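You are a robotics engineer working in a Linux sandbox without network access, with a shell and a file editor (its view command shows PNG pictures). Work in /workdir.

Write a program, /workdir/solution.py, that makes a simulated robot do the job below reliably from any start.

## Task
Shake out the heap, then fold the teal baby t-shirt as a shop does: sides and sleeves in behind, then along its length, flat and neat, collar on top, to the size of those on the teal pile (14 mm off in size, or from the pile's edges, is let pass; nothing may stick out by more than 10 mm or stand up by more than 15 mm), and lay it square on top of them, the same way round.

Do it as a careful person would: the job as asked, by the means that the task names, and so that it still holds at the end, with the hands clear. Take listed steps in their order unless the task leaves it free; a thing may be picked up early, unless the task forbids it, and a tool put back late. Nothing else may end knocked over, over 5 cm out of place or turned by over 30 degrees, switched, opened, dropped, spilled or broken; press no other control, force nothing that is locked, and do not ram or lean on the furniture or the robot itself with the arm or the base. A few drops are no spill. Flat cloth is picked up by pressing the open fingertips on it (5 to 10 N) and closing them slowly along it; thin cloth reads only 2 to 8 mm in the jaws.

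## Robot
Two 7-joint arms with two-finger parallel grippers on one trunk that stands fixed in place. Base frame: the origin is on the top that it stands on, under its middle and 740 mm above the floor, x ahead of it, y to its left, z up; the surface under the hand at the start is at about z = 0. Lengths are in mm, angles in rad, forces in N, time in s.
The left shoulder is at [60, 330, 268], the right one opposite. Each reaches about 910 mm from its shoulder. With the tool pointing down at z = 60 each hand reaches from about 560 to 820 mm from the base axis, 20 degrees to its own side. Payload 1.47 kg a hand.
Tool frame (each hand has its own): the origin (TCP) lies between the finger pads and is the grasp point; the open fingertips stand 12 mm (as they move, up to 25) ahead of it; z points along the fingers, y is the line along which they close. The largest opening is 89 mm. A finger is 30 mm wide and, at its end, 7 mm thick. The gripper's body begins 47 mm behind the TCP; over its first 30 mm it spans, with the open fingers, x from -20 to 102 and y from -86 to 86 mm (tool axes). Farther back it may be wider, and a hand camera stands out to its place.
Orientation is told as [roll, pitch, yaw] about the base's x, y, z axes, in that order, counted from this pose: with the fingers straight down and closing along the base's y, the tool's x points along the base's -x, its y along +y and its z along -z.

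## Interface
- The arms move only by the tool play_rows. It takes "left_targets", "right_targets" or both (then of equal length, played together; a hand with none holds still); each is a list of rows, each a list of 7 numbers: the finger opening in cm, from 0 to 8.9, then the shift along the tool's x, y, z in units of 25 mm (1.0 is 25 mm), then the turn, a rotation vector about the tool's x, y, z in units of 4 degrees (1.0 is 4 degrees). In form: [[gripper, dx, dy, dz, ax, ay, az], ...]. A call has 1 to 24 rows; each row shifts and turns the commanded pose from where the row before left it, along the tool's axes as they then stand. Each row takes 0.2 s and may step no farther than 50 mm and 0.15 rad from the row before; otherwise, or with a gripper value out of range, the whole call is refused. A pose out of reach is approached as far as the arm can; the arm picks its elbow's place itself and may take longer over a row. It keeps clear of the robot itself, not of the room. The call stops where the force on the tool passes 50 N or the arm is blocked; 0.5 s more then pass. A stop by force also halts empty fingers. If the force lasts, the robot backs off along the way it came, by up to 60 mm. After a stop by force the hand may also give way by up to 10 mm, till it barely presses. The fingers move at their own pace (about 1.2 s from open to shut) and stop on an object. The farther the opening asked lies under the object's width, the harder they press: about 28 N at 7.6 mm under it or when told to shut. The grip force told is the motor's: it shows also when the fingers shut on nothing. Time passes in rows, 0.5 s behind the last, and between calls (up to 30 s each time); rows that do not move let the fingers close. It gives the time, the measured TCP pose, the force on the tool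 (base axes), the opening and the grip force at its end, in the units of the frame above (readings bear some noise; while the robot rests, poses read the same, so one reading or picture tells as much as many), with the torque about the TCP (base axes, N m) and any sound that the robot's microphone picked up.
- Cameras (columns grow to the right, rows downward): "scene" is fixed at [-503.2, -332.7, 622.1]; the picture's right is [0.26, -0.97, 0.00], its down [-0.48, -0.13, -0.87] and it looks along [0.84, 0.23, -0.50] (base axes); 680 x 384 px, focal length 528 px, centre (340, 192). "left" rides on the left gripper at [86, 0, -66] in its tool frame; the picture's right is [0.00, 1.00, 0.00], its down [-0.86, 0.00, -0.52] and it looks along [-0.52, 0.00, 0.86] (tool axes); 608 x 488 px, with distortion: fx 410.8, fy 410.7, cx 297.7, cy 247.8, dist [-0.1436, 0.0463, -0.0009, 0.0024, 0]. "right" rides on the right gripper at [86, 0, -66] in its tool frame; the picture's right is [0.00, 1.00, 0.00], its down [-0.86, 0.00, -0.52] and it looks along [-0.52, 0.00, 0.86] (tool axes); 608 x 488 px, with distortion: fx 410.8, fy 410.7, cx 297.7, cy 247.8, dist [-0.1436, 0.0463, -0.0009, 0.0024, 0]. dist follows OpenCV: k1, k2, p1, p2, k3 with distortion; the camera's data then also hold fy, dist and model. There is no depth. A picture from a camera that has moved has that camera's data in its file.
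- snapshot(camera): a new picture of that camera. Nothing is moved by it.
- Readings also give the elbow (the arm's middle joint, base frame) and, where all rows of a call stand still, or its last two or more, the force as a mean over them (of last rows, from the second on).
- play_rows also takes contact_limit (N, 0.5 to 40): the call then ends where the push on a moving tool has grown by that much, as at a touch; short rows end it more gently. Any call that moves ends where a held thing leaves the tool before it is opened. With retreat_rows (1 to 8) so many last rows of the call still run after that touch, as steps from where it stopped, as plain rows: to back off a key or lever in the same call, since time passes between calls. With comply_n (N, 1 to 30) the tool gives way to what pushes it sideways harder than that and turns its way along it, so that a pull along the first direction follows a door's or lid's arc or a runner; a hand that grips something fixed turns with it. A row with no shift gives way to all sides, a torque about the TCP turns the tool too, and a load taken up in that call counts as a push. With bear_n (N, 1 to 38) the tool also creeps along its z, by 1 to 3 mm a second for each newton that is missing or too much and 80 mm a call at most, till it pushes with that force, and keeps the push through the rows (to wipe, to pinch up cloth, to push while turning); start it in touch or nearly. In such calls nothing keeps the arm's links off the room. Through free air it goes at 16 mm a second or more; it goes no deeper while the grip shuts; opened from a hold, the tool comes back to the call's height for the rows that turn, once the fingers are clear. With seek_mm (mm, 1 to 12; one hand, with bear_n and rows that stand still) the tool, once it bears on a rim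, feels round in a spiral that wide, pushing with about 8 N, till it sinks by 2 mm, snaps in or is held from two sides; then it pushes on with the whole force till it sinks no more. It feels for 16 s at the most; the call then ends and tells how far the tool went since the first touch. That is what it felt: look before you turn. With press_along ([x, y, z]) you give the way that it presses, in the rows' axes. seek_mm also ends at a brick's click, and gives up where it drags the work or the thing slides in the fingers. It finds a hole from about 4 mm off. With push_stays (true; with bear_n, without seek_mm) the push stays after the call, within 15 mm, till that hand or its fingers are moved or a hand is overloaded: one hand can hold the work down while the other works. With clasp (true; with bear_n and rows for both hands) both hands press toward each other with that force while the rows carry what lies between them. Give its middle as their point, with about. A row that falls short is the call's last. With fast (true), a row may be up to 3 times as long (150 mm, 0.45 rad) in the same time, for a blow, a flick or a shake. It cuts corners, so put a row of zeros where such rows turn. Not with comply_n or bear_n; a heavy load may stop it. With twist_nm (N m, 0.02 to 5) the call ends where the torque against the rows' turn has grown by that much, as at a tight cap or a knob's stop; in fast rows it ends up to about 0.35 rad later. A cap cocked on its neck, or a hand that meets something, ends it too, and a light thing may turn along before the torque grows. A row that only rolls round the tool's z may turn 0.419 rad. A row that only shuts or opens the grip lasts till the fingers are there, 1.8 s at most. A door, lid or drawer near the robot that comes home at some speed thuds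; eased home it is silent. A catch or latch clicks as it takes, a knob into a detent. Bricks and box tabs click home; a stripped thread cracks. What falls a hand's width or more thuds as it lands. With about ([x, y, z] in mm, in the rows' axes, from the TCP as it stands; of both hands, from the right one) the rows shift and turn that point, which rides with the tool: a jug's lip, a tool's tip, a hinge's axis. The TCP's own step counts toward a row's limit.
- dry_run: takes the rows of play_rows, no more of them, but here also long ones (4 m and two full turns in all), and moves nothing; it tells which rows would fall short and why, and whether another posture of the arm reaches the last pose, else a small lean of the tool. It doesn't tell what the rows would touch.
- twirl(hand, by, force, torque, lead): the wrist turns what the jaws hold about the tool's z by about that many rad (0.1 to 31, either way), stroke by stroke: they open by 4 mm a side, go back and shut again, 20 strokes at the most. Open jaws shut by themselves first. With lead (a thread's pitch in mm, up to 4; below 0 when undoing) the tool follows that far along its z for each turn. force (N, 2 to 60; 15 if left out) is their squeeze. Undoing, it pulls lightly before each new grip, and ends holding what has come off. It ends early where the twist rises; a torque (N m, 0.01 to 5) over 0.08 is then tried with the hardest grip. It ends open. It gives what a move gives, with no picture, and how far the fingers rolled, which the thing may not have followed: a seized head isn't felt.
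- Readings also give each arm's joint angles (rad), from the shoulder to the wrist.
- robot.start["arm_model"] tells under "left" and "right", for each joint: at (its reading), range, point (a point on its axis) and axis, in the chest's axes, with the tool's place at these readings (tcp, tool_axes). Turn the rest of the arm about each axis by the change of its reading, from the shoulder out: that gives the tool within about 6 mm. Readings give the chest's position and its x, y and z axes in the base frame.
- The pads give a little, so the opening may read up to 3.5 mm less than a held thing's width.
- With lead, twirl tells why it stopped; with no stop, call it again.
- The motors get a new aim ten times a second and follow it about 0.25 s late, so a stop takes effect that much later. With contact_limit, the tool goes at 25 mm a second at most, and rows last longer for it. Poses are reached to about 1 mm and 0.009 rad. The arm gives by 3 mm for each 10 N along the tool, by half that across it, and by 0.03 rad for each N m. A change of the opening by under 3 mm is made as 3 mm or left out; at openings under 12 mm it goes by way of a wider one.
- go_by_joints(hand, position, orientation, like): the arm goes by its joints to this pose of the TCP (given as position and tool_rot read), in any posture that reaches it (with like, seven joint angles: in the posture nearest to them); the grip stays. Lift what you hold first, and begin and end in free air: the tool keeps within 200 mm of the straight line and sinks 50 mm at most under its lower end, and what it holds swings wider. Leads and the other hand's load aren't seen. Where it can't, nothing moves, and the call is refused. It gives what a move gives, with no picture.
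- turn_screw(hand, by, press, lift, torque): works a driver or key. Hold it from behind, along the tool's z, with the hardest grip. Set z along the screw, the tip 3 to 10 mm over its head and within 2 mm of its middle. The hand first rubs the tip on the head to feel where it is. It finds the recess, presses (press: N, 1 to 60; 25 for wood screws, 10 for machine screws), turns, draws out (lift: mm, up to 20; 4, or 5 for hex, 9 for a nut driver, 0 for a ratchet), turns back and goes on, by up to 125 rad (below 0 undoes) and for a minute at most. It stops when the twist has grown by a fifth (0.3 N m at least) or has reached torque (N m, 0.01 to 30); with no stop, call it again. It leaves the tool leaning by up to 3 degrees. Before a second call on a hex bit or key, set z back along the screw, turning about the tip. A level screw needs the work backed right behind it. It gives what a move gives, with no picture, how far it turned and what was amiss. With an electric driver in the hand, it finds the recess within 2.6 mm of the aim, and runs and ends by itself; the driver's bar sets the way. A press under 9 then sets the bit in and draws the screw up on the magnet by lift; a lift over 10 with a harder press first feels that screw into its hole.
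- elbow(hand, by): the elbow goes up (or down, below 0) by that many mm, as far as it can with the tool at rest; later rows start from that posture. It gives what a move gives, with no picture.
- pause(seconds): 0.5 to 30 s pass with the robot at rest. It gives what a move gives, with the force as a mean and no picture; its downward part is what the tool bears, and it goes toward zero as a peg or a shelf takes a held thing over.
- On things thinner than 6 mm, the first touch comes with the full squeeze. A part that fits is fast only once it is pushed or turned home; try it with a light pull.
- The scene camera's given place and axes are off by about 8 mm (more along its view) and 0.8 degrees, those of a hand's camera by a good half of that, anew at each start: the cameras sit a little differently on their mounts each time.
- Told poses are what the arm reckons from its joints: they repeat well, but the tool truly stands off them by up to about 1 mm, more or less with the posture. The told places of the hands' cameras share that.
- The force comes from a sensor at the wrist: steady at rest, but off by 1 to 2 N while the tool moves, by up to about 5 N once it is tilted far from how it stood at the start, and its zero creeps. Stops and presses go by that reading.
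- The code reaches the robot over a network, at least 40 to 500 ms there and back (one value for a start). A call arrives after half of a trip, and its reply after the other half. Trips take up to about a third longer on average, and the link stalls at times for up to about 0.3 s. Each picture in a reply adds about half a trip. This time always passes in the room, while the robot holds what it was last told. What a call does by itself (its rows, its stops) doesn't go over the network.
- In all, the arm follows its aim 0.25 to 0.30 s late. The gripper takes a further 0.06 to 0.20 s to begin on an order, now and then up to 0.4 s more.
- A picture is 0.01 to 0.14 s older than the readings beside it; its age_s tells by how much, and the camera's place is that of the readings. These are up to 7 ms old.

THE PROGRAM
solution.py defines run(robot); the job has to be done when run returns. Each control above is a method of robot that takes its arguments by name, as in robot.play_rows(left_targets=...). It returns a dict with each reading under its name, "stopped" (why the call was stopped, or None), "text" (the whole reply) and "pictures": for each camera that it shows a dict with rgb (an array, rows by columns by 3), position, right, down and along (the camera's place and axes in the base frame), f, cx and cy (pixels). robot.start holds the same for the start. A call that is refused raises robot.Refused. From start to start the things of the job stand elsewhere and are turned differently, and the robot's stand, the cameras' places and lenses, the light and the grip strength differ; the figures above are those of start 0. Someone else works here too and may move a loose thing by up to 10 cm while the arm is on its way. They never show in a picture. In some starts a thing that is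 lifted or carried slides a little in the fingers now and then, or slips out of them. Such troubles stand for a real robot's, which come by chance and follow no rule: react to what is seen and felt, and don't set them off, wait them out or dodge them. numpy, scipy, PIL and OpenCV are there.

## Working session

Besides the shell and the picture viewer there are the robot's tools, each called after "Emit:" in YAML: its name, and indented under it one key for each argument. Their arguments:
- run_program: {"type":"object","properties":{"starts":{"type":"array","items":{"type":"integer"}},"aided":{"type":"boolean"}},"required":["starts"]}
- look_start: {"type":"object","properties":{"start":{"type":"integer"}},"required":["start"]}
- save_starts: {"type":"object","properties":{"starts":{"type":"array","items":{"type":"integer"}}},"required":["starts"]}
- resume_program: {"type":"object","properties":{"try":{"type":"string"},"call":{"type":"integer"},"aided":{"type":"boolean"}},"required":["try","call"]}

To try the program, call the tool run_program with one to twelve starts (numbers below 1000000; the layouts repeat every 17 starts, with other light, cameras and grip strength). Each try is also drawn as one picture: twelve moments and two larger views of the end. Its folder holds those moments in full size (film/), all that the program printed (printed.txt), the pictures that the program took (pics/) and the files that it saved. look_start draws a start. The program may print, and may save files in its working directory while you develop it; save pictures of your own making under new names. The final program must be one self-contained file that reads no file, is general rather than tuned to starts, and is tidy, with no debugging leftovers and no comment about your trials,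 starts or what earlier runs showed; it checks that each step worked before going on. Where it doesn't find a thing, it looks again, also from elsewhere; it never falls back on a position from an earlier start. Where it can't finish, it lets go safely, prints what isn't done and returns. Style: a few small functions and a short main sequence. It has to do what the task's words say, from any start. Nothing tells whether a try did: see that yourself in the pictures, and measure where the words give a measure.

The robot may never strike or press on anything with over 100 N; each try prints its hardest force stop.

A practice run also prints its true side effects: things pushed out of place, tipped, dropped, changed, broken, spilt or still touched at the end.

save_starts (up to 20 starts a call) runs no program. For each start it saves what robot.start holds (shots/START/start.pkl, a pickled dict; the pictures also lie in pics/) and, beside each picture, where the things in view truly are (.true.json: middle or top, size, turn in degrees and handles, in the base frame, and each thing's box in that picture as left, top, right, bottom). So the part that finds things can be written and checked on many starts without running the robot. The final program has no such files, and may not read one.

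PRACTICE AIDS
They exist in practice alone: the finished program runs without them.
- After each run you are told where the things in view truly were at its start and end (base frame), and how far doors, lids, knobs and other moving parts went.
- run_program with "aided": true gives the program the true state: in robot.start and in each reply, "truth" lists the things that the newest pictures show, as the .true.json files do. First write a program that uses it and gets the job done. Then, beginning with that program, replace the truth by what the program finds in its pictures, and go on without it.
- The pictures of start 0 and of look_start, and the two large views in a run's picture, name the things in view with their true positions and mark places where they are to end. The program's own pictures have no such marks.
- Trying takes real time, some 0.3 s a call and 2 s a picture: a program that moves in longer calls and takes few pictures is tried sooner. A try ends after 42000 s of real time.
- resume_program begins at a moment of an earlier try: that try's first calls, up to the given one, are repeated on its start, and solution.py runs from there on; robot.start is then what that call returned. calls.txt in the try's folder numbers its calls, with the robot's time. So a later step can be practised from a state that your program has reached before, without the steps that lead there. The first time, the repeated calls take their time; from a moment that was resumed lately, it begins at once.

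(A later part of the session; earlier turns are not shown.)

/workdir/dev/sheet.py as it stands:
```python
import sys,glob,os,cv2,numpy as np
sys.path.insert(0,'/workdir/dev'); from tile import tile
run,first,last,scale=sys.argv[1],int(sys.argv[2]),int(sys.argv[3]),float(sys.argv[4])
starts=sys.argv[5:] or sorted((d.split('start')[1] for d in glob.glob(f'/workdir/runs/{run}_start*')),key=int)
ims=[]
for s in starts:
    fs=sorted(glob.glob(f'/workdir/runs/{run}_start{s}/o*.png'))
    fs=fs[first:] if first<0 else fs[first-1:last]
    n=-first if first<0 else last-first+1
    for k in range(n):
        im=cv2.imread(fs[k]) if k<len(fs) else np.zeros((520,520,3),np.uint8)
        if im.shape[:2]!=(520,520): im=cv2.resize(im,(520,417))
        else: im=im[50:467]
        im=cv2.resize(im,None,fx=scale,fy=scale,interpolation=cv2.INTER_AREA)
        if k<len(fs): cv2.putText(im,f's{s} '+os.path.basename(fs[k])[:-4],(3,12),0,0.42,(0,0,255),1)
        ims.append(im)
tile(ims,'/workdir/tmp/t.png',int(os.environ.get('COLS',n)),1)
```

Emit:
run_program:
  starts: [0,1,3,4,5,6,7,8,9,10,11,12]
  aided: true

```text
start 0: the program ran to its end; ended at 442 s after 201 calls; force stops 0; side effects: none; picture: runs/032_start0/film.png
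truly, at the start (base frame, mm): teal baby t-shirt middle [133.0, -106.0, 32.0], its own corners (two of the hem, then the upper outer ends) [[86.0, -141.0, 2.0], [119.0, -129.0, 2.0], [216.0, -157.0, 5.0], [98.0, -33.0, 6.0]], the middle of its top edge [217.0, -61.0, 8.0], 23% lying open; box leaflet middle [537.0, 180.0, 133.0], turned -90.0 degrees; purple washcloth middle [469.0, -359.0, 28.0], its own corners [[479.0, -351.0, 11.0], [563.0, -323.0, 19.0], [568.0, -302.0, 27.0], [359.0, -298.0, 27.0]], 25% lying open; small wicker basket middle [463.0, -350.0, 35.0], turned -90.0 degrees; folded baby t-shirt middle [245.0, -573.0, 30.0], turned -99.0 degrees; filler leaflet middle [537.0, -670.0, 133.0], turned -90.0 degrees; folded baby t-shirt middle [253.0, -578.0, 10.0], turned -101.0 degrees
truly, at the end (base frame, mm): teal baby t-shirt middle [240.0, -560.0, 44.0], its own corners (two of the hem, then the upper outer ends) [[313.0, -490.0, 2.0], [317.0, -617.0, 51.0], [259.0, -549.0, 45.0], [246.0, -477.0, 26.0]], the middle of its top edge [318.0, -585.0, 54.0], 34% lying open; folded baby t-shirt middle [246.0, -573.0, 30.0], turned -98.0 degrees; folded baby t-shirt middle [254.0, -578.0, 10.0], turned -101.0 degrees; purple washcloth middle [469.0, -359.0, 28.0], its own corners [[479.0, -351.0, 11.0], [563.0, -323.0, 19.0], [568.0, -302.0, 27.0], [359.0, -298.0, 27.0]], 25% lying open; small wicker basket middle [463.0, -350.0, 35.0], turned -90.0 degrees; filler leaflet middle [537.0, -670.0, 133.0], turned -90.0 degrees
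t 441.8 real 1602

start 1: the program ran to its end; ended at 460 s after 211 calls; force stops 0; side effects: none; picture: runs/032_start1/film.png
truly, at the start (base frame, mm): teal baby t-shirt middle [133.0, -106.0, 32.0], its own corners (two of the hem, then the upper outer ends) [[86.0, -141.0, 2.0], [119.0, -129.0, 2.0], [216.0, -157.0, 5.0], [98.0, -33.0, 6.0]], the middle of its top edge [217.0, -61.0, 8.0], 23% lying open; purple washcloth middle [469.0, -359.0, 28.0], its own corners [[479.0, -351.0, 11.0], [563.0, -323.0, 19.0], [568.0, -302.0, 27.0], [359.0, -298.0, 27.0]], 25% lying open; small wicker basket middle [463.0, -350.0, 35.0], turned -90.0 degrees; box leaflet middle [537.0, 180.0, 133.0], turned -90.0 degrees; filler leaflet middle [537.0, -670.0, 133.0], turned -90.0 degrees; folded baby t-shirt middle [184.0, -528.0, 30.0], turned -63.0 degrees; folded baby t-shirt middle [189.0, -517.0, 10.0], turned -66.0 degrees
truly, at the end (base frame, mm): teal baby t-shirt middle [174.0, -517.0, 43.0], its own corners (two of the hem, then the upper outer ends) [[218.0, -403.0, 14.0], [264.0, -549.0, 51.0], [190.0, -506.0, 46.0], [153.0, -375.0, 2.0]], the middle of its top edge [255.0, -496.0, 44.0], 38% lying open; small wicker basket middle [463.0, -350.0, 35.0], turned -90.0 degrees; folded baby t-shirt middle [184.0, -528.0, 30.0], turned -63.0 degrees; purple washcloth middle [469.0, -359.0, 28.0], its own corners [[479.0, -351.0, 11.0], [563.0, -323.0, 19.0], [568.0, -302.0, 27.0], [359.0, -298.0, 27.0]], 25% lying open; folded baby t-shirt middle [189.0, -517.0, 10.0], turned -66.0 degrees; filler leaflet middle [537.0, -670.0, 133.0], turned -90.0 degrees
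t 459.6 real 1558

start 3: the program ran to its end; ended at 397 s after 192 calls; force stops 0; side effects: none; picture: runs/032_start3/film.png
truly, at the start (base frame, mm): teal baby t-shirt middle [133.0, -106.0, 32.0], its own corners (two of the hem, then the upper outer ends) [[86.0, -142.0, 2.0], [119.0, -129.0, 2.0], [216.0, -157.0, 5.0], [98.0, -33.0, 6.0]], the middle of its top edge [217.0, -61.0, 8.0], 23% lying open; purple washcloth middle [469.0, -359.0, 28.0], its own corners [[479.0, -351.0, 11.0], [563.0, -323.0, 19.0], [568.0, -302.0, 27.0], [359.0, -298.0, 27.0]], 25% lying open; small wicker basket middle [463.0, -350.0, 35.0], turned -90.0 degrees; filler leaflet middle [537.0, -670.0, 133.0], turned -90.0 degrees; box leaflet middle [537.0, 180.0, 133.0], turned -90.0 degrees; folded baby t-shirt middle [178.0, -530.0, 30.0], turned -107.0 degrees; folded baby t-shirt middle [186.0, -537.0, 10.0], turned -109.0 degrees
truly, at the end (base frame, mm): teal baby t-shirt middle [178.0, -505.0, 40.0], its own corners (two of the hem, then the upper outer ends) [[274.0, -451.0, 2.0], [231.0, -589.0, 53.0], [180.0, -560.0, 49.0], [227.0, -352.0, 9.0]], the middle of its top edge [255.0, -538.0, 47.0], 39% lying open; small wicker basket middle [463.0, -350.0, 35.0], turned -90.0 degrees; purple washcloth middle [469.0, -359.0, 28.0], its own corners [[479.0, -351.0, 11.0], [563.0, -323.0, 19.0], [568.0, -302.0, 27.0], [359.0, -298.0, 27.0]], 25% lying open; folded baby t-shirt middle [178.0, -530.0, 30.0], turned -106.0 degrees; folded baby t-shirt middle [186.0, -537.0, 10.0], turned -109.0 degrees; filler leaflet middle [537.0, -670.0, 133.0], turned -90.0 degrees
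t 396.6 real 1522

start 4: the program ran to its end; ended at 433 s after 213 calls; force stops 0; side effects: none; picture: runs/032_start4/film.png
truly, at the start (base frame, mm): teal baby t-shirt middle [133.0, -106.0, 32.0], its own corners (two of the hem, then the upper outer ends) [[86.0, -141.0, 2.0], [119.0, -129.0, 2.0], [216.0, -157.0, 5.0], [98.0, -33.0, 6.0]], the middle of its top edge [217.0, -61.0, 8.0], 23% lying open; box leaflet middle [537.0, 180.0, 133.0], turned -90.0 degrees; filler leaflet middle [537.0, -670.0, 133.0], turned -90.0 degrees; folded baby t-shirt middle [218.0, -594.0, 30.0], turned -111.0 degrees; folded baby t-shirt middle [226.0, -598.0, 10.0], turned -113.0 degrees; purple washcloth middle [469.0, -359.0, 28.0], its own corners [[479.0, -351.0, 11.0], [563.0, -323.0, 19.0], [568.0, -302.0, 27.0], [359.0, -298.0, 27.0]], 25% lying open; small wicker basket middle [463.0, -350.0, 35.0], turned -90.0 degrees
truly, at the end (base frame, mm): teal baby t-shirt middle [216.0, -582.0, 43.0], its own corners (two of the hem, then the upper outer ends) [[319.0, -535.0, 2.0], [268.0, -671.0, 52.0], [242.0, -585.0, 47.0], [247.0, -436.0, 1.0]], the middle of its top edge [291.0, -624.0, 47.0], 39% lying open; folded baby t-shirt middle [219.0, -593.0, 30.0], turned -110.0 degrees; folded baby t-shirt middle [226.0, -598.0, 10.0], turned -113.0 degrees; purple washcloth middle [469.0, -359.0, 28.0], its own corners [[479.0, -351.0, 11.0], [563.0, -323.0, 19.0], [568.0, -302.0, 27.0], [359.0, -298.0, 27.0]], 25% lying open; small wicker basket middle [463.0, -350.0, 35.0], turned -90.0 degrees; filler leaflet middle [537.0, -670.0, 133.0], turned -90.0 degrees
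t 433.2 real 1437

start 5: the program ran to its end; ended at 271 s after 119 calls; force stops 0; side effects: none; picture: runs/032_start5/film.png
truly, at the start (base frame, mm): teal baby t-shirt middle [133.0, -106.0, 32.0], its own corners (two of the hem, then the upper outer ends) [[86.0, -141.0, 2.0], [119.0, -129.0, 2.0], [216.0, -157.0, 5.0], [98.0, -33.0, 6.0]], the middle of its top edge [217.0, -61.0, 8.0], 23% lying open; filler leaflet middle [537.0, -670.0, 133.0], turned -90.0 degrees; folded baby t-shirt middle [179.0, -545.0, 30.0], turned -118.0 degrees; purple washcloth middle [469.0, -359.0, 28.0], its own corners [[479.0, -351.0, 11.0], [563.0, -323.0, 19.0], [568.0, -302.0, 27.0], [359.0, -298.0, 27.0]], 25% lying open; small wicker basket middle [463.0, -350.0, 35.0], turned -90.0 degrees; folded baby t-shirt middle [187.0, -547.0, 10.0], turned -120.0 degrees; box leaflet middle [537.0, 180.0, 133.0], turned -90.0 degrees
truly, at the end (base frame, mm): teal baby t-shirt middle [252.0, -4.0, 7.0], its own corners (two of the hem, then the upper outer ends) [[76.0, -46.0, 13.0], [84.0, 45.0, 13.0], [339.0, -22.0, 22.0], [308.0, -56.0, 16.0]], the middle of its top edge [407.0, -8.0, 2.0], 59% lying open; folded baby t-shirt middle [179.0, -545.0, 30.0], turned -118.0 degrees; folded baby t-shirt middle [187.0, -547.0, 10.0], turned -120.0 degrees; purple washcloth middle [469.0, -359.0, 28.0], its own corners [[479.0, -351.0, 11.0], [563.0, -323.0, 19.0], [568.0, -302.0, 27.0], [359.0, -298.0, 27.0]], 25% lying open; small wicker basket middle [463.0, -350.0, 35.0], turned -90.0 degrees; filler leaflet middle [537.0, -670.0, 133.0], turned -90.0 degrees
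SETBACK there is no room to fold the shirt in half
t 270.4 real 928

start 6: the program ran to its end; ended at 460 s after 221 calls; force stops 0; side effects: none; picture: runs/032_start6/film.png
truly, at the start (base frame, mm): teal baby t-shirt middle [133.0, -106.0, 32.0], its own corners (two of the hem, then the upper outer ends) [[86.0, -142.0, 2.0], [119.0, -129.0, 2.0], [216.0, -157.0, 5.0], [98.0, -33.0, 6.0]], the middle of its top edge [217.0, -61.0, 8.0], 23% lying open; folded baby t-shirt middle [202.0, -480.0, 30.0], turned -96.0 degrees; purple washcloth middle [469.0, -359.0, 28.0], its own corners [[479.0, -351.0, 11.0], [563.0, -323.0, 19.0], [568.0, -302.0, 27.0], [359.0, -298.0, 27.0]], 25% lying open; small wicker basket middle [463.0, -350.0, 35.0], turned -90.0 degrees; folded baby t-shirt middle [210.0, -483.0, 10.0], turned -99.0 degrees; box leaflet middle [537.0, 180.0, 133.0], turned -90.0 degrees; filler leaflet middle [537.0, -670.0, 133.0], turned -90.0 degrees
truly, at the end (base frame, mm): teal baby t-shirt middle [196.0, -459.0, 42.0], its own corners (two of the hem, then the upper outer ends) [[286.0, -403.0, 4.0], [258.0, -530.0, 51.0], [196.0, -531.0, 49.0], [240.0, -309.0, 5.0]], the middle of its top edge [275.0, -485.0, 48.0], 38% lying open; folded baby t-shirt middle [202.0, -480.0, 30.0], turned -96.0 degrees; folded baby t-shirt middle [210.0, -483.0, 10.0], turned -99.0 degrees; small wicker basket middle [463.0, -350.0, 35.0], turned -90.0 degrees; purple washcloth middle [469.0, -359.0, 28.0], its own corners [[479.0, -351.0, 11.0], [563.0, -323.0, 19.0], [568.0, -302.0, 27.0], [359.0, -298.0, 27.0]], 25% lying open
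t 459.4 real 1631

start 7: the program ran to its end; ended at 238 s after 107 calls; force stops 0; side effects: none; picture: runs/032_start7/film.png
truly, at the start (base frame, mm): teal baby t-shirt middle [133.0, -106.0, 32.0], its own corners (two of the hem, then the upper outer ends) [[86.0, -141.0, 2.0], [119.0, -129.0, 2.0], [216.0, -157.0, 5.0], [98.0, -33.0, 6.0]], the middle of its top edge [217.0, -61.0, 8.0], 23% lying open; filler leaflet middle [537.0, -670.0, 133.0], turned -90.0 degrees; purple washcloth middle [469.0, -359.0, 28.0], its own corners [[479.0, -351.0, 11.0], [563.0, -323.0, 19.0], [568.0, -302.0, 27.0], [359.0, -298.0, 27.0]], 25% lying open; small wicker basket middle [463.0, -350.0, 35.0], turned -90.0 degrees; box leaflet middle [537.0, 180.0, 133.0], turned -90.0 degrees; folded baby t-shirt middle [167.0, -495.0, 30.0], turned -109.0 degrees; folded baby t-shirt middle [175.0, -500.0, 10.0], turned -112.0 degrees
truly, at the end (base frame, mm): teal baby t-shirt middle [354.0, -9.0, 10.0], its own corners (two of the hem, then the upper outer ends) [[231.0, -139.0, 12.0], [234.0, 115.0, 7.0], [341.0, 178.0, 10.0], [370.0, -190.0, 3.0]], the middle of its top edge [350.0, 1.0, 2.0], 58% lying open; box leaflet middle [537.0, 180.0, 133.0], turned -90.0 degrees; small wicker basket middle [463.0, -350.0, 35.0], turned -90.0 degrees; purple washcloth middle [469.0, -359.0, 28.0], its own corners [[479.0, -351.0, 11.0], [563.0, -323.0, 19.0], [568.0, -302.0, 27.0], [359.0, -298.0, 27.0]], 25% lying open
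SETBACK the shirt would not spread out flat
t 238.3 real 912

start 8: the program ran to its end; ended at 442 s after 206 calls; force stops 0; side effects: none; picture: runs/032_start8/film.png
truly, at the start (base frame, mm): teal baby t-shirt middle [133.0, -106.0, 32.0], its own corners (two of the hem, then the upper outer ends) [[86.0, -142.0, 2.0], [119.0, -129.0, 2.0], [216.0, -157.0, 5.0], [98.0, -33.0, 6.0]], the middle of its top edge [217.0, -61.0, 8.0], 23% lying open; box leaflet middle [537.0, 180.0, 133.0], turned -90.0 degrees; purple washcloth middle [469.0, -359.0, 28.0], its own corners [[479.0, -351.0, 11.0], [563.0, -323.0, 19.0], [568.0, -302.0, 27.0], [359.0, -298.0, 27.0]], 25% lying open; small wicker basket middle [463.0, -350.0, 35.0], turned -90.0 degrees; folded baby t-shirt middle [191.0, -510.0, 30.0], turned -64.0 degrees; filler leaflet middle [537.0, -670.0, 133.0], turned -90.0 degrees; folded baby t-shirt middle [196.0, -498.0, 10.0], turned -67.0 degrees
truly, at the end (base frame, mm): teal baby t-shirt middle [177.0, -506.0, 42.0], its own corners (two of the hem, then the upper outer ends) [[206.0, -392.0, 2.0], [262.0, -525.0, 49.0], [195.0, -488.0, 45.0], [155.0, -422.0, 1.0]], the middle of its top edge [260.0, -479.0, 48.0], 38% lying open; folded baby t-shirt middle [191.0, -510.0, 30.0], turned -64.0 degrees; small wicker basket middle [463.0, -350.0, 35.0], turned -90.0 degrees; purple washcloth middle [469.0, -359.0, 28.0], its own corners [[479.0, -351.0, 11.0], [563.0, -323.0, 19.0], [568.0, -302.0, 27.0], [359.0, -298.0, 27.0]], 25% lying open; folded baby t-shirt middle [196.0, -498.0, 10.0], turned -67.0 degrees; filler leaflet middle [537.0, -670.0, 133.0], turned -90.0 degrees
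t 441.4 real 1520

start 9: the program ran to its end; ended at 429 s after 200 calls; force stops 0; side effects: none; picture: runs/032_start9/film.png
truly, at the start (base frame, mm): teal baby t-shirt middle [133.0, -106.0, 32.0], its own corners (two of the hem, then the upper outer ends) [[86.0, -142.0, 2.0], [119.0, -129.0, 2.0], [216.0, -157.0, 5.0], [98.0, -33.0, 6.0]], the middle of its top edge [217.0, -61.0, 8.0], 23% lying open; box leaflet middle [537.0, 180.0, 133.0], turned -90.0 degrees; filler leaflet middle [537.0, -670.0, 133.0], turned -90.0 degrees; folded baby t-shirt middle [222.0, -595.0, 30.0], turned -64.0 degrees; purple washcloth middle [469.0, -359.0, 28.0], its own corners [[479.0, -351.0, 11.0], [563.0, -323.0, 19.0], [568.0, -302.0, 27.0], [359.0, -298.0, 27.0]], 25% lying open; small wicker basket middle [463.0, -350.0, 35.0], turned -90.0 degrees; folded baby t-shirt middle [227.0, -583.0, 10.0], turned -67.0 degrees
truly, at the end (base frame, mm): teal baby t-shirt middle [210.0, -588.0, 42.0], its own corners (two of the hem, then the upper outer ends) [[243.0, -485.0, 4.0], [299.0, -608.0, 49.0], [231.0, -563.0, 49.0], [169.0, -524.0, 17.0]], the middle of its top edge [288.0, -556.0, 46.0], 36% lying open; folded baby t-shirt middle [222.0, -595.0, 30.0], turned -64.0 degrees; folded baby t-shirt middle [227.0, -583.0, 10.0], turned -67.0 degrees; purple washcloth middle [469.0, -359.0, 28.0], its own corners [[479.0, -351.0, 11.0], [563.0, -323.0, 19.0], [568.0, -302.0, 27.0], [359.0, -298.0, 27.0]], 25% lying open; small wicker basket middle [463.0, -350.0, 35.0], turned -90.0 degrees; filler leaflet middle [537.0, -670.0, 133.0], turned -90.0 degrees
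t 428.4 real 1503

start 10: the program ran to its end; ended at 485 s after 223 calls; force stops 0; side effects: none; picture: runs/032_start10/film.png
truly, at the start (base frame, mm): teal baby t-shirt middle [133.0, -106.0, 32.0], its own corners (two of the hem, then the upper outer ends) [[86.0, -142.0, 2.0], [119.0, -129.0, 2.0], [216.0, -157.0, 5.0], [98.0, -33.0, 6.0]], the middle of its top edge [217.0, -61.0, 8.0], 23% lying open; filler leaflet middle [537.0, -670.0, 133.0], turned -90.0 degrees; box leaflet middle [537.0, 180.0, 133.0], turned -90.0 degrees; folded baby t-shirt middle [182.0, -533.0, 30.0], turned -94.0 degrees; folded baby t-shirt middle [191.0, -534.0, 10.0], turned -97.0 degrees; purple washcloth middle [469.0, -359.0, 28.0], its own corners [[479.0, -351.0, 11.0], [563.0, -323.0, 19.0], [568.0, -302.0, 27.0], [359.0, -298.0, 27.0]], 25% lying open; small wicker basket middle [463.0, -350.0, 35.0], turned -90.0 degrees
truly, at the end (base frame, mm): teal baby t-shirt middle [172.0, -514.0, 44.0], its own corners (two of the hem, then the upper outer ends) [[266.0, -457.0, 15.0], [242.0, -560.0, 53.0], [162.0, -572.0, 52.0], [183.0, -365.0, 5.0]], the middle of its top edge [255.0, -533.0, 52.0], 37% lying open; small wicker basket middle [463.0, -350.0, 35.0], turned -90.0 degrees; folded baby t-shirt middle [183.0, -533.0, 30.0], turned -94.0 degrees; purple washcloth middle [469.0, -359.0, 28.0], its own corners [[479.0, -351.0, 11.0], [563.0, -323.0, 19.0], [568.0, -302.0, 27.0], [359.0, -298.0, 27.0]], 25% lying open; folded baby t-shirt middle [191.0, -534.0, 10.0], turned -97.0 degrees; filler leaflet middle [537.0, -670.0, 133.0], turned -90.0 degrees
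t 484.5 real 1625

start 11: the program ran to its end; ended at 441 s after 211 calls; force stops 0; side effects: none; picture: runs/032_start11/film.png
truly, at the start (base frame, mm): teal baby t-shirt middle [133.0, -106.0, 32.0], its own corners (two of the hem, then the upper outer ends) [[86.0, -141.0, 2.0], [119.0, -129.0, 2.0], [216.0, -157.0, 5.0], [98.0, -33.0, 6.0]], the middle of its top edge [217.0, -61.0, 8.0], 23% lying open; box leaflet middle [537.0, 180.0, 133.0], turned -90.0 degrees; filler leaflet middle [537.0, -670.0, 133.0], turned -90.0 degrees; purple washcloth middle [469.0, -359.0, 28.0], its own corners [[479.0, -351.0, 11.0], [563.0, -323.0, 19.0], [568.0, -302.0, 27.0], [359.0, -298.0, 27.0]], 25% lying open; small wicker basket middle [463.0, -350.0, 35.0], turned -90.0 degrees; folded baby t-shirt middle [227.0, -591.0, 30.0], turned -102.0 degrees; folded baby t-shirt middle [235.0, -597.0, 10.0], turned -105.0 degrees
truly, at the end (base frame, mm): teal baby t-shirt middle [223.0, -573.0, 43.0], its own corners (two of the hem, then the upper outer ends) [[304.0, -515.0, 2.0], [288.0, -644.0, 50.0], [220.0, -634.0, 51.0], [224.0, -450.0, 5.0]], the middle of its top edge [307.0, -603.0, 45.0], 38% lying open; folded baby t-shirt middle [227.0, -591.0, 30.0], turned -101.0 degrees; folded baby t-shirt middle [235.0, -597.0, 10.0], turned -105.0 degrees; purple washcloth middle [469.0, -359.0, 28.0], its own corners [[479.0, -351.0, 11.0], [563.0, -323.0, 19.0], [568.0, -302.0, 27.0], [359.0, -298.0, 27.0]], 25% lying open; small wicker basket middle [463.0, -350.0, 35.0], turned -90.0 degrees; filler leaflet middle [537.0, -670.0, 133.0], turned -90.0 degrees
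t 440.6 real 1517

start 12: the program ran to its end; ended at 390 s after 192 calls; force stops 0; side effects: none; picture: runs/032_start12/film.png
truly, at the start (base frame, mm): teal baby t-shirt middle [133.0, -106.0, 32.0], its own corners (two of the hem, then the upper outer ends) [[86.0, -142.0, 2.0], [119.0, -129.0, 2.0], [216.0, -157.0, 5.0], [98.0, -33.0, 6.0]], the middle of its top edge [217.0, -61.0, 8.0], 23% lying open; box leaflet middle [537.0, 180.0, 133.0], turned -90.0 degrees; purple washcloth middle [469.0, -359.0, 28.0], its own corners [[479.0, -351.0, 11.0], [563.0, -323.0, 19.0], [568.0, -302.0, 27.0], [359.0, -298.0, 27.0]], 25% lying open; folded baby t-shirt middle [193.0, -559.0, 30.0], turned -98.0 degrees; filler leaflet middle [537.0, -670.0, 133.0], turned -90.0 degrees; small wicker basket middle [463.0, -350.0, 35.0], turned -90.0 degrees; folded baby t-shirt middle [201.0, -564.0, 10.0], turned -101.0 degrees
truly, at the end (base frame, mm): teal baby t-shirt middle [185.0, -543.0, 41.0], its own corners (two of the hem, then the upper outer ends) [[266.0, -474.0, 2.0], [250.0, -618.0, 50.0], [211.0, -539.0, 45.0], [222.0, -381.0, 1.0]], the middle of its top edge [266.0, -564.0, 46.0], 40% lying open; folded baby t-shirt middle [194.0, -559.0, 30.0], turned -98.0 degrees; small wicker basket middle [463.0, -350.0, 35.0], turned -90.0 degrees; purple washcloth middle [469.0, -359.0, 28.0], its own corners [[479.0, -351.0, 11.0], [563.0, -323.0, 19.0], [568.0, -302.0, 27.0], [359.0, -298.0, 27.0]], 25% lying open; folded baby t-shirt middle [201.0, -564.0, 10.0], turned -101.0 degrees; filler leaflet middle [537.0, -670.0, 133.0], turned -90.0 degrees
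t 389.6 real 1380
```

```bash
cd /workdir; for s in 0 1 3 4 5 6 7 8 9 10 11 12; do echo "== $s $(head -1 runs/032_start$s/log.txt | grep -o "shoulder.*" | tr -d "':")"; grep "^sleeves\|^WAY\|SETBACK\|^strip\|^packet\|^staged\|^ON PILE\|^T drag" runs/032_start$s/log.txt | sed -n '5,$p' | cut -c1-120 | sed 's/^\(strip[^]]*][^]]*]\).*/\1/' ; done
```

```text
== 0 shoulder 68, end 313, lean 9, nip_lean 14, hang 128, end_lean 20, over 10}
sleeves [162. 226.] 29 68 0 hem [128.  49.] -24
WAY tips
sleeves [202. 213.] 6 69 244 hem [80.  3.] -2
WAY collar
sleeves [198. 206.] 5 7 320 hem [106.  12.] -5
WAY hem
sleeves [191. 168.] 6 7 338 hem [88.  1.] 1
strip [341. 161.] [85.  7.]
strip [344. 161.] [72.  7.]
packet [163. 162.]
staged [239.  -4.] 4 [171. 162.]
T drag0 [[299, 49, 20], [319, -24, 14], [248, -18, 5], [228, -9, 9]] [282, -4, 24] 0.27 top 48.0
T drag1 [[313, -489, 19], [328, -509, 186], [270, -487, 135], [243, -468, 47]] [333, -489, 165] 0.12 top 245.0
T drag2 [[317, -488, 2], [317, -614, 52], [258, -549, 46], [247, -476, 27]] [318, -583, 54] 0.32 top 79.0
ON PILE [-2. -1.] 5 0.75
== 1 shoulder 76, end 313, lean 9, nip_lean 14, hang 128, end_lean 38, over 10}
sleeves [197. 202.] 7 70 241 hem [78. -8.] 0
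WAY collar
sleeves [202. 210.] 6 7 338 hem [ 92. -13.] 1
strip [342. 162.] [92. -7.]
strip [343. 162.] [70. -8.]
packet [173. 168.]
staged [239.  -6.] -8 [174. 169.]
T drag0 [[309, 29, 9], [297, -57, 11], [259, 20, 7], [251, -30, 9]] [322, -8, 5] 0.27 top 36.0
T drag1 [[212, -392, 24], [201, -435, 198], [148, -433, 136], [169, -376, 1]] [210, -414, 153] 0.14 top 244.0
T drag2 [[215, -401, 9], [260, -542, 52], [188, -502, 46], [161, -374, 3]] [251, -492, 44] 0.36 top 73.0
ON PILE [ 2. -2.] -4 0.82
== 3 shoulder 68, end 321, lean 0, nip_lean 14, hang 128, end_lean 38, over 10}
sleeves [200. 205.] 7 75 237 hem [79.  7.] -3
WAY collar
sleeves [198. 194.] 5 16 313 hem [101.  12.] -6
WAY hem
sleeves [183. 161.] 6 6 338 hem [90.  3.] -1
strip [343. 162.] [89.  2.]
strip [344. 160.] [70.  1.]
packet [175. 168.]
staged [240.   2.] 4 [178. 170.]
T drag0 [[306, 53, 9], [313, -34, 14], [258, -21, 5], [225, 3, 5]] [314, 23, 11] 0.28 top 34.0
T drag1 [[274, -448, 11], [265, -470, 200], [215, -443, 185], [235, -353, 2]] [274, -460, 145] 0.16 top 238.0
T drag2 [[274, -451, 2], [230, -590, 53], [180, -561, 48], [227, -352, 9]] [254, -538, 47] 0.38 top 71.0
ON PILE [1. 2.] 1 0.87
== 4 shoulder 76, end 321, lean 9, nip_lean 14, hang 128, end_lean 20, over 10}
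sleeves [193. 194.] 7 68 240 hem [ 85. -20.] 4
WAY collar
sleeves [196. 203.] 5 9 344 hem [114. -18.] 4
strip [343. 165.] [112.  -9.]
strip [342. 165.] [ 69. -13.]
packet [164. 168.]
staged [236.   1.] -7 [169. 170.]
T drag0 [[314, 30, 10], [302, -53, 11], [262, 27, 8], [253, -21, 9]] [317, -7, 8] 0.27 top 36.0
T drag1 [[314, -531, 16], [311, -542, 198], [269, -500, 132], [245, -424, 1]] [319, -526, 151] 0.16 top 243.0
T drag2 [[319, -535, 2], [265, -664, 52], [240, -578, 47], [246, -430, 1]] [288, -617, 49] 0.37 top 79.0
ON PILE [-3. -7.] 4 0.87
== 5 shoulder 68, end 313, lean 9, nip_lean 14, hang 128, end_lean 20, over 10}
sleeves [184. 196.] 8 73 238 hem [ 87. -24.] 4
WAY collar
sleeves [186. 201.] 5 15 319 hem [113. -18.] 2
WAY hem
sleeves [170. 207.] 6 11 344 hem [90. -1.] -1
strip [348. 167.] [89.  4.]
strip [349. 167.] [70.  8.]
== 6 shoulder 76, end 313, lean 0, nip_lean 14, hang 128, end_lean 38, over 10}
sleeves [198. 196.] 6 75 238 hem [80. -4.] 0
WAY collar
sleeves [197. 193.] 5 8 329 hem [115.  -3.] -1
WAY hem
sleeves [205. 162.] 5 9 337 hem [90.  2.] 1
strip [340. 161.] [88. 11.]
strip [343. 161.] [72. 12.]
packet [183. 167.]
staged [237.  -0.] 7 [179. 168.]
T drag0 [[291, 61, 14], [303, -31, 12], [243, -47, 3], [246, -8, 12]] [315, 7, 7] 0.27 top 35.0
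T drag1 [[286, -397, 14], [270, -403, 200], [210, -388, 210], [244, -311, 2]] [282, -392, 157] 0.16 top 237.0
T drag2 [[286, -403, 3], [258, -530, 50], [194, -532, 47], [240, -309, 5]] [274, -485, 47] 0.37 top 71.0
ON PILE [-2.  3.] 4 0.79
== 7 shoulder 68, end 321, lean 9, nip_lean 14, hang 140, end_lean 38, over 10}
sleeves [204. 206.] 6 70 243 hem [71.  1.] 0
WAY collar
sleeves [193. 133.] 34 46 0 hem [265. 122.] -63
WAY tip
sleeves [151. 245.] 32 79 0 hem [186. -35.] -13
WAY tips
sleeves [201. 205.] 6 70 244 hem [73. -0.] -1
WAY collar
== 8 shoulder 76, end 321, lean 9, nip_lean 14, hang 140, end_lean 20, over 10}
sleeves [201. 200.] 6 70 240 hem [76.  2.] -1
WAY collar
sleeves [200. 208.] 4 6 338 hem [ 94. -10.] 2
strip [343. 163.] [ 92. -11.]
strip [344. 162.] [ 68. -12.]
packet [175. 165.]
staged [236.   0.] -2 [175. 166.]
T drag0 [[309, 44, 17], [295, -36, 9], [254, 28, 5], [251, -23, 12]] [316, -1, 7] 0.27 top 40.0
T drag1 [[206, -395, 21], [203, -406, 192], [160, -420, 134], [154, -422, 1]] [214, -390, 156] 0.12 top 248.0
T drag2 [[206, -391, 2], [256, -518, 49], [191, -485, 45], [154, -421, 1]] [255, -475, 48] 0.35 top 82.0
ON PILE [-3. -4.] 2 0.91
== 9 shoulder 68, end 313, lean 0, nip_lean 14, hang 140, end_lean 20, over 10}
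sleeves [208. 196.] 6 70 239 hem [88. 18.] -4
WAY collar
sleeves [205. 201.] 5 10 325 hem [95. 16.] -3
WAY hem
sleeves [186. 204.] 5 11 337 hem [90.  1.] 1
strip [346. 162.] [89. -5.]
strip [348. 162.] [70. -8.]
packet [162. 168.]
staged [241.  -4.] -2 [167. 169.]
T drag0 [[319, 34, 11], [307, -43, 10], [269, 27, 12], [243, -8, 9]] [285, 0, 13] 0.26 top 49.0
T drag1 [[242, -479, 21], [242, -497, 195], [197, -494, 129], [180, -518, 45]] [234, -467, 151] 0.11 top 240.0
T drag2 [[243, -485, 2], [299, -604, 49], [231, -561, 49], [170, -523, 17]] [288, -554, 46] 0.34 top 77.0
ON PILE [0. 6.] 5 0.75
== 10 shoulder 76, end 313, lean 9, nip_lean 14, hang 140, end_lean 38, over 10}
sleeves [189. 200.] 7 67 243 hem [ 86. -20.] 3
WAY collar
sleeves [189. 207.] 5 6 329 hem [ 97. -21.] 3
WAY hem
sleeves [192. 160.] 3 7 337 hem [91.  7.] -1
strip [345. 158.] [88.  0.]
strip [348. 159.] [71.  1.]
packet [163. 165.]
staged [248.  -0.] 7 [174. 165.]
T drag0 [[313, 61, 13], [311, -19, 8], [236, -43, 3], [247, -1, 16]] [323, 11, 7] 0.26 top 36.0
T drag1 [[263, -453, 29], [248, -457, 181], [171, -441, 203], [191, -364, 2]] [257, -451, 155] 0.14 top 233.0
T drag2 [[266, -457, 14], [243, -564, 55], [160, -577, 48], [183, -365, 5]] [254, -535, 53] 0.36 top 72.0
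ON PILE [-2.  2.] 3 0.85
== 11 shoulder 68, end 321, lean 9, nip_lean 14, hang 140, end_lean 38, over 10}
sleeves [190. 199.] 7 84 231 hem [83. -5.] 0
WAY collar
sleeves [190. 191.] 5 17 318 hem [103.   1.] -3
WAY hem
sleeves [186. 166.] 6 9 344 hem [89.  2.] -1
strip [347. 157.] [88. -8.]
strip [349. 157.] [ 70. -10.]
packet [160. 164.]
staged [243.  -2.] 2 [165. 166.]
T drag0 [[311, 55, 18], [316, -36, 14], [250, -42, 3], [221, 6, 12]] [287, 2, 17] 0.26 top 44.0
T drag1 [[305, -514, 14], [310, -526, 196], [250, -500, 203], [224, -451, 6]] [321, -508, 153] 0.14 top 238.0
T drag2 [[304, -515, 2], [287, -644, 52], [220, -635, 47], [224, -450, 5]] [306, -603, 44] 0.36 top 73.0
ON PILE [-1.  1.] 4 0.71
== 12 shoulder 76, end 321, lean 0, nip_lean 14, hang 140, end_lean 20, over 10}
sleeves [201. 197.] 7 81 231 hem [79.  5.] -1
WAY collar
sleeves [205. 208.] 6 7 335 hem [111.   6.] -2
strip [337. 167.] [109.   1.]
strip [335. 166.] [70.  2.]
packet [165. 173.]
staged [242.  -0.] 3 [164. 174.]
T drag0 [[311, 52, 11], [309, -43, 10], [263, 0, 5], [265, -15, 17]] [318, 5, 8] 0.28 top 39.0
T drag1 [[265, -472, 12], [262, -492, 194], [220, -465, 130], [223, -382, 2]] [270, -478, 147] 0.15 top 240.0
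T drag2 [[266, -472, 2], [248, -614, 49], [211, -536, 46], [223, -380, 1]] [263, -563, 47] 0.39 top 76.0
ON PILE [-4. -0.] 5 0.89
```

```bash
cd /workdir; COLS=6 python3 dev/sheet.py 032 5 6 0.6
```

```text
(no output)
```

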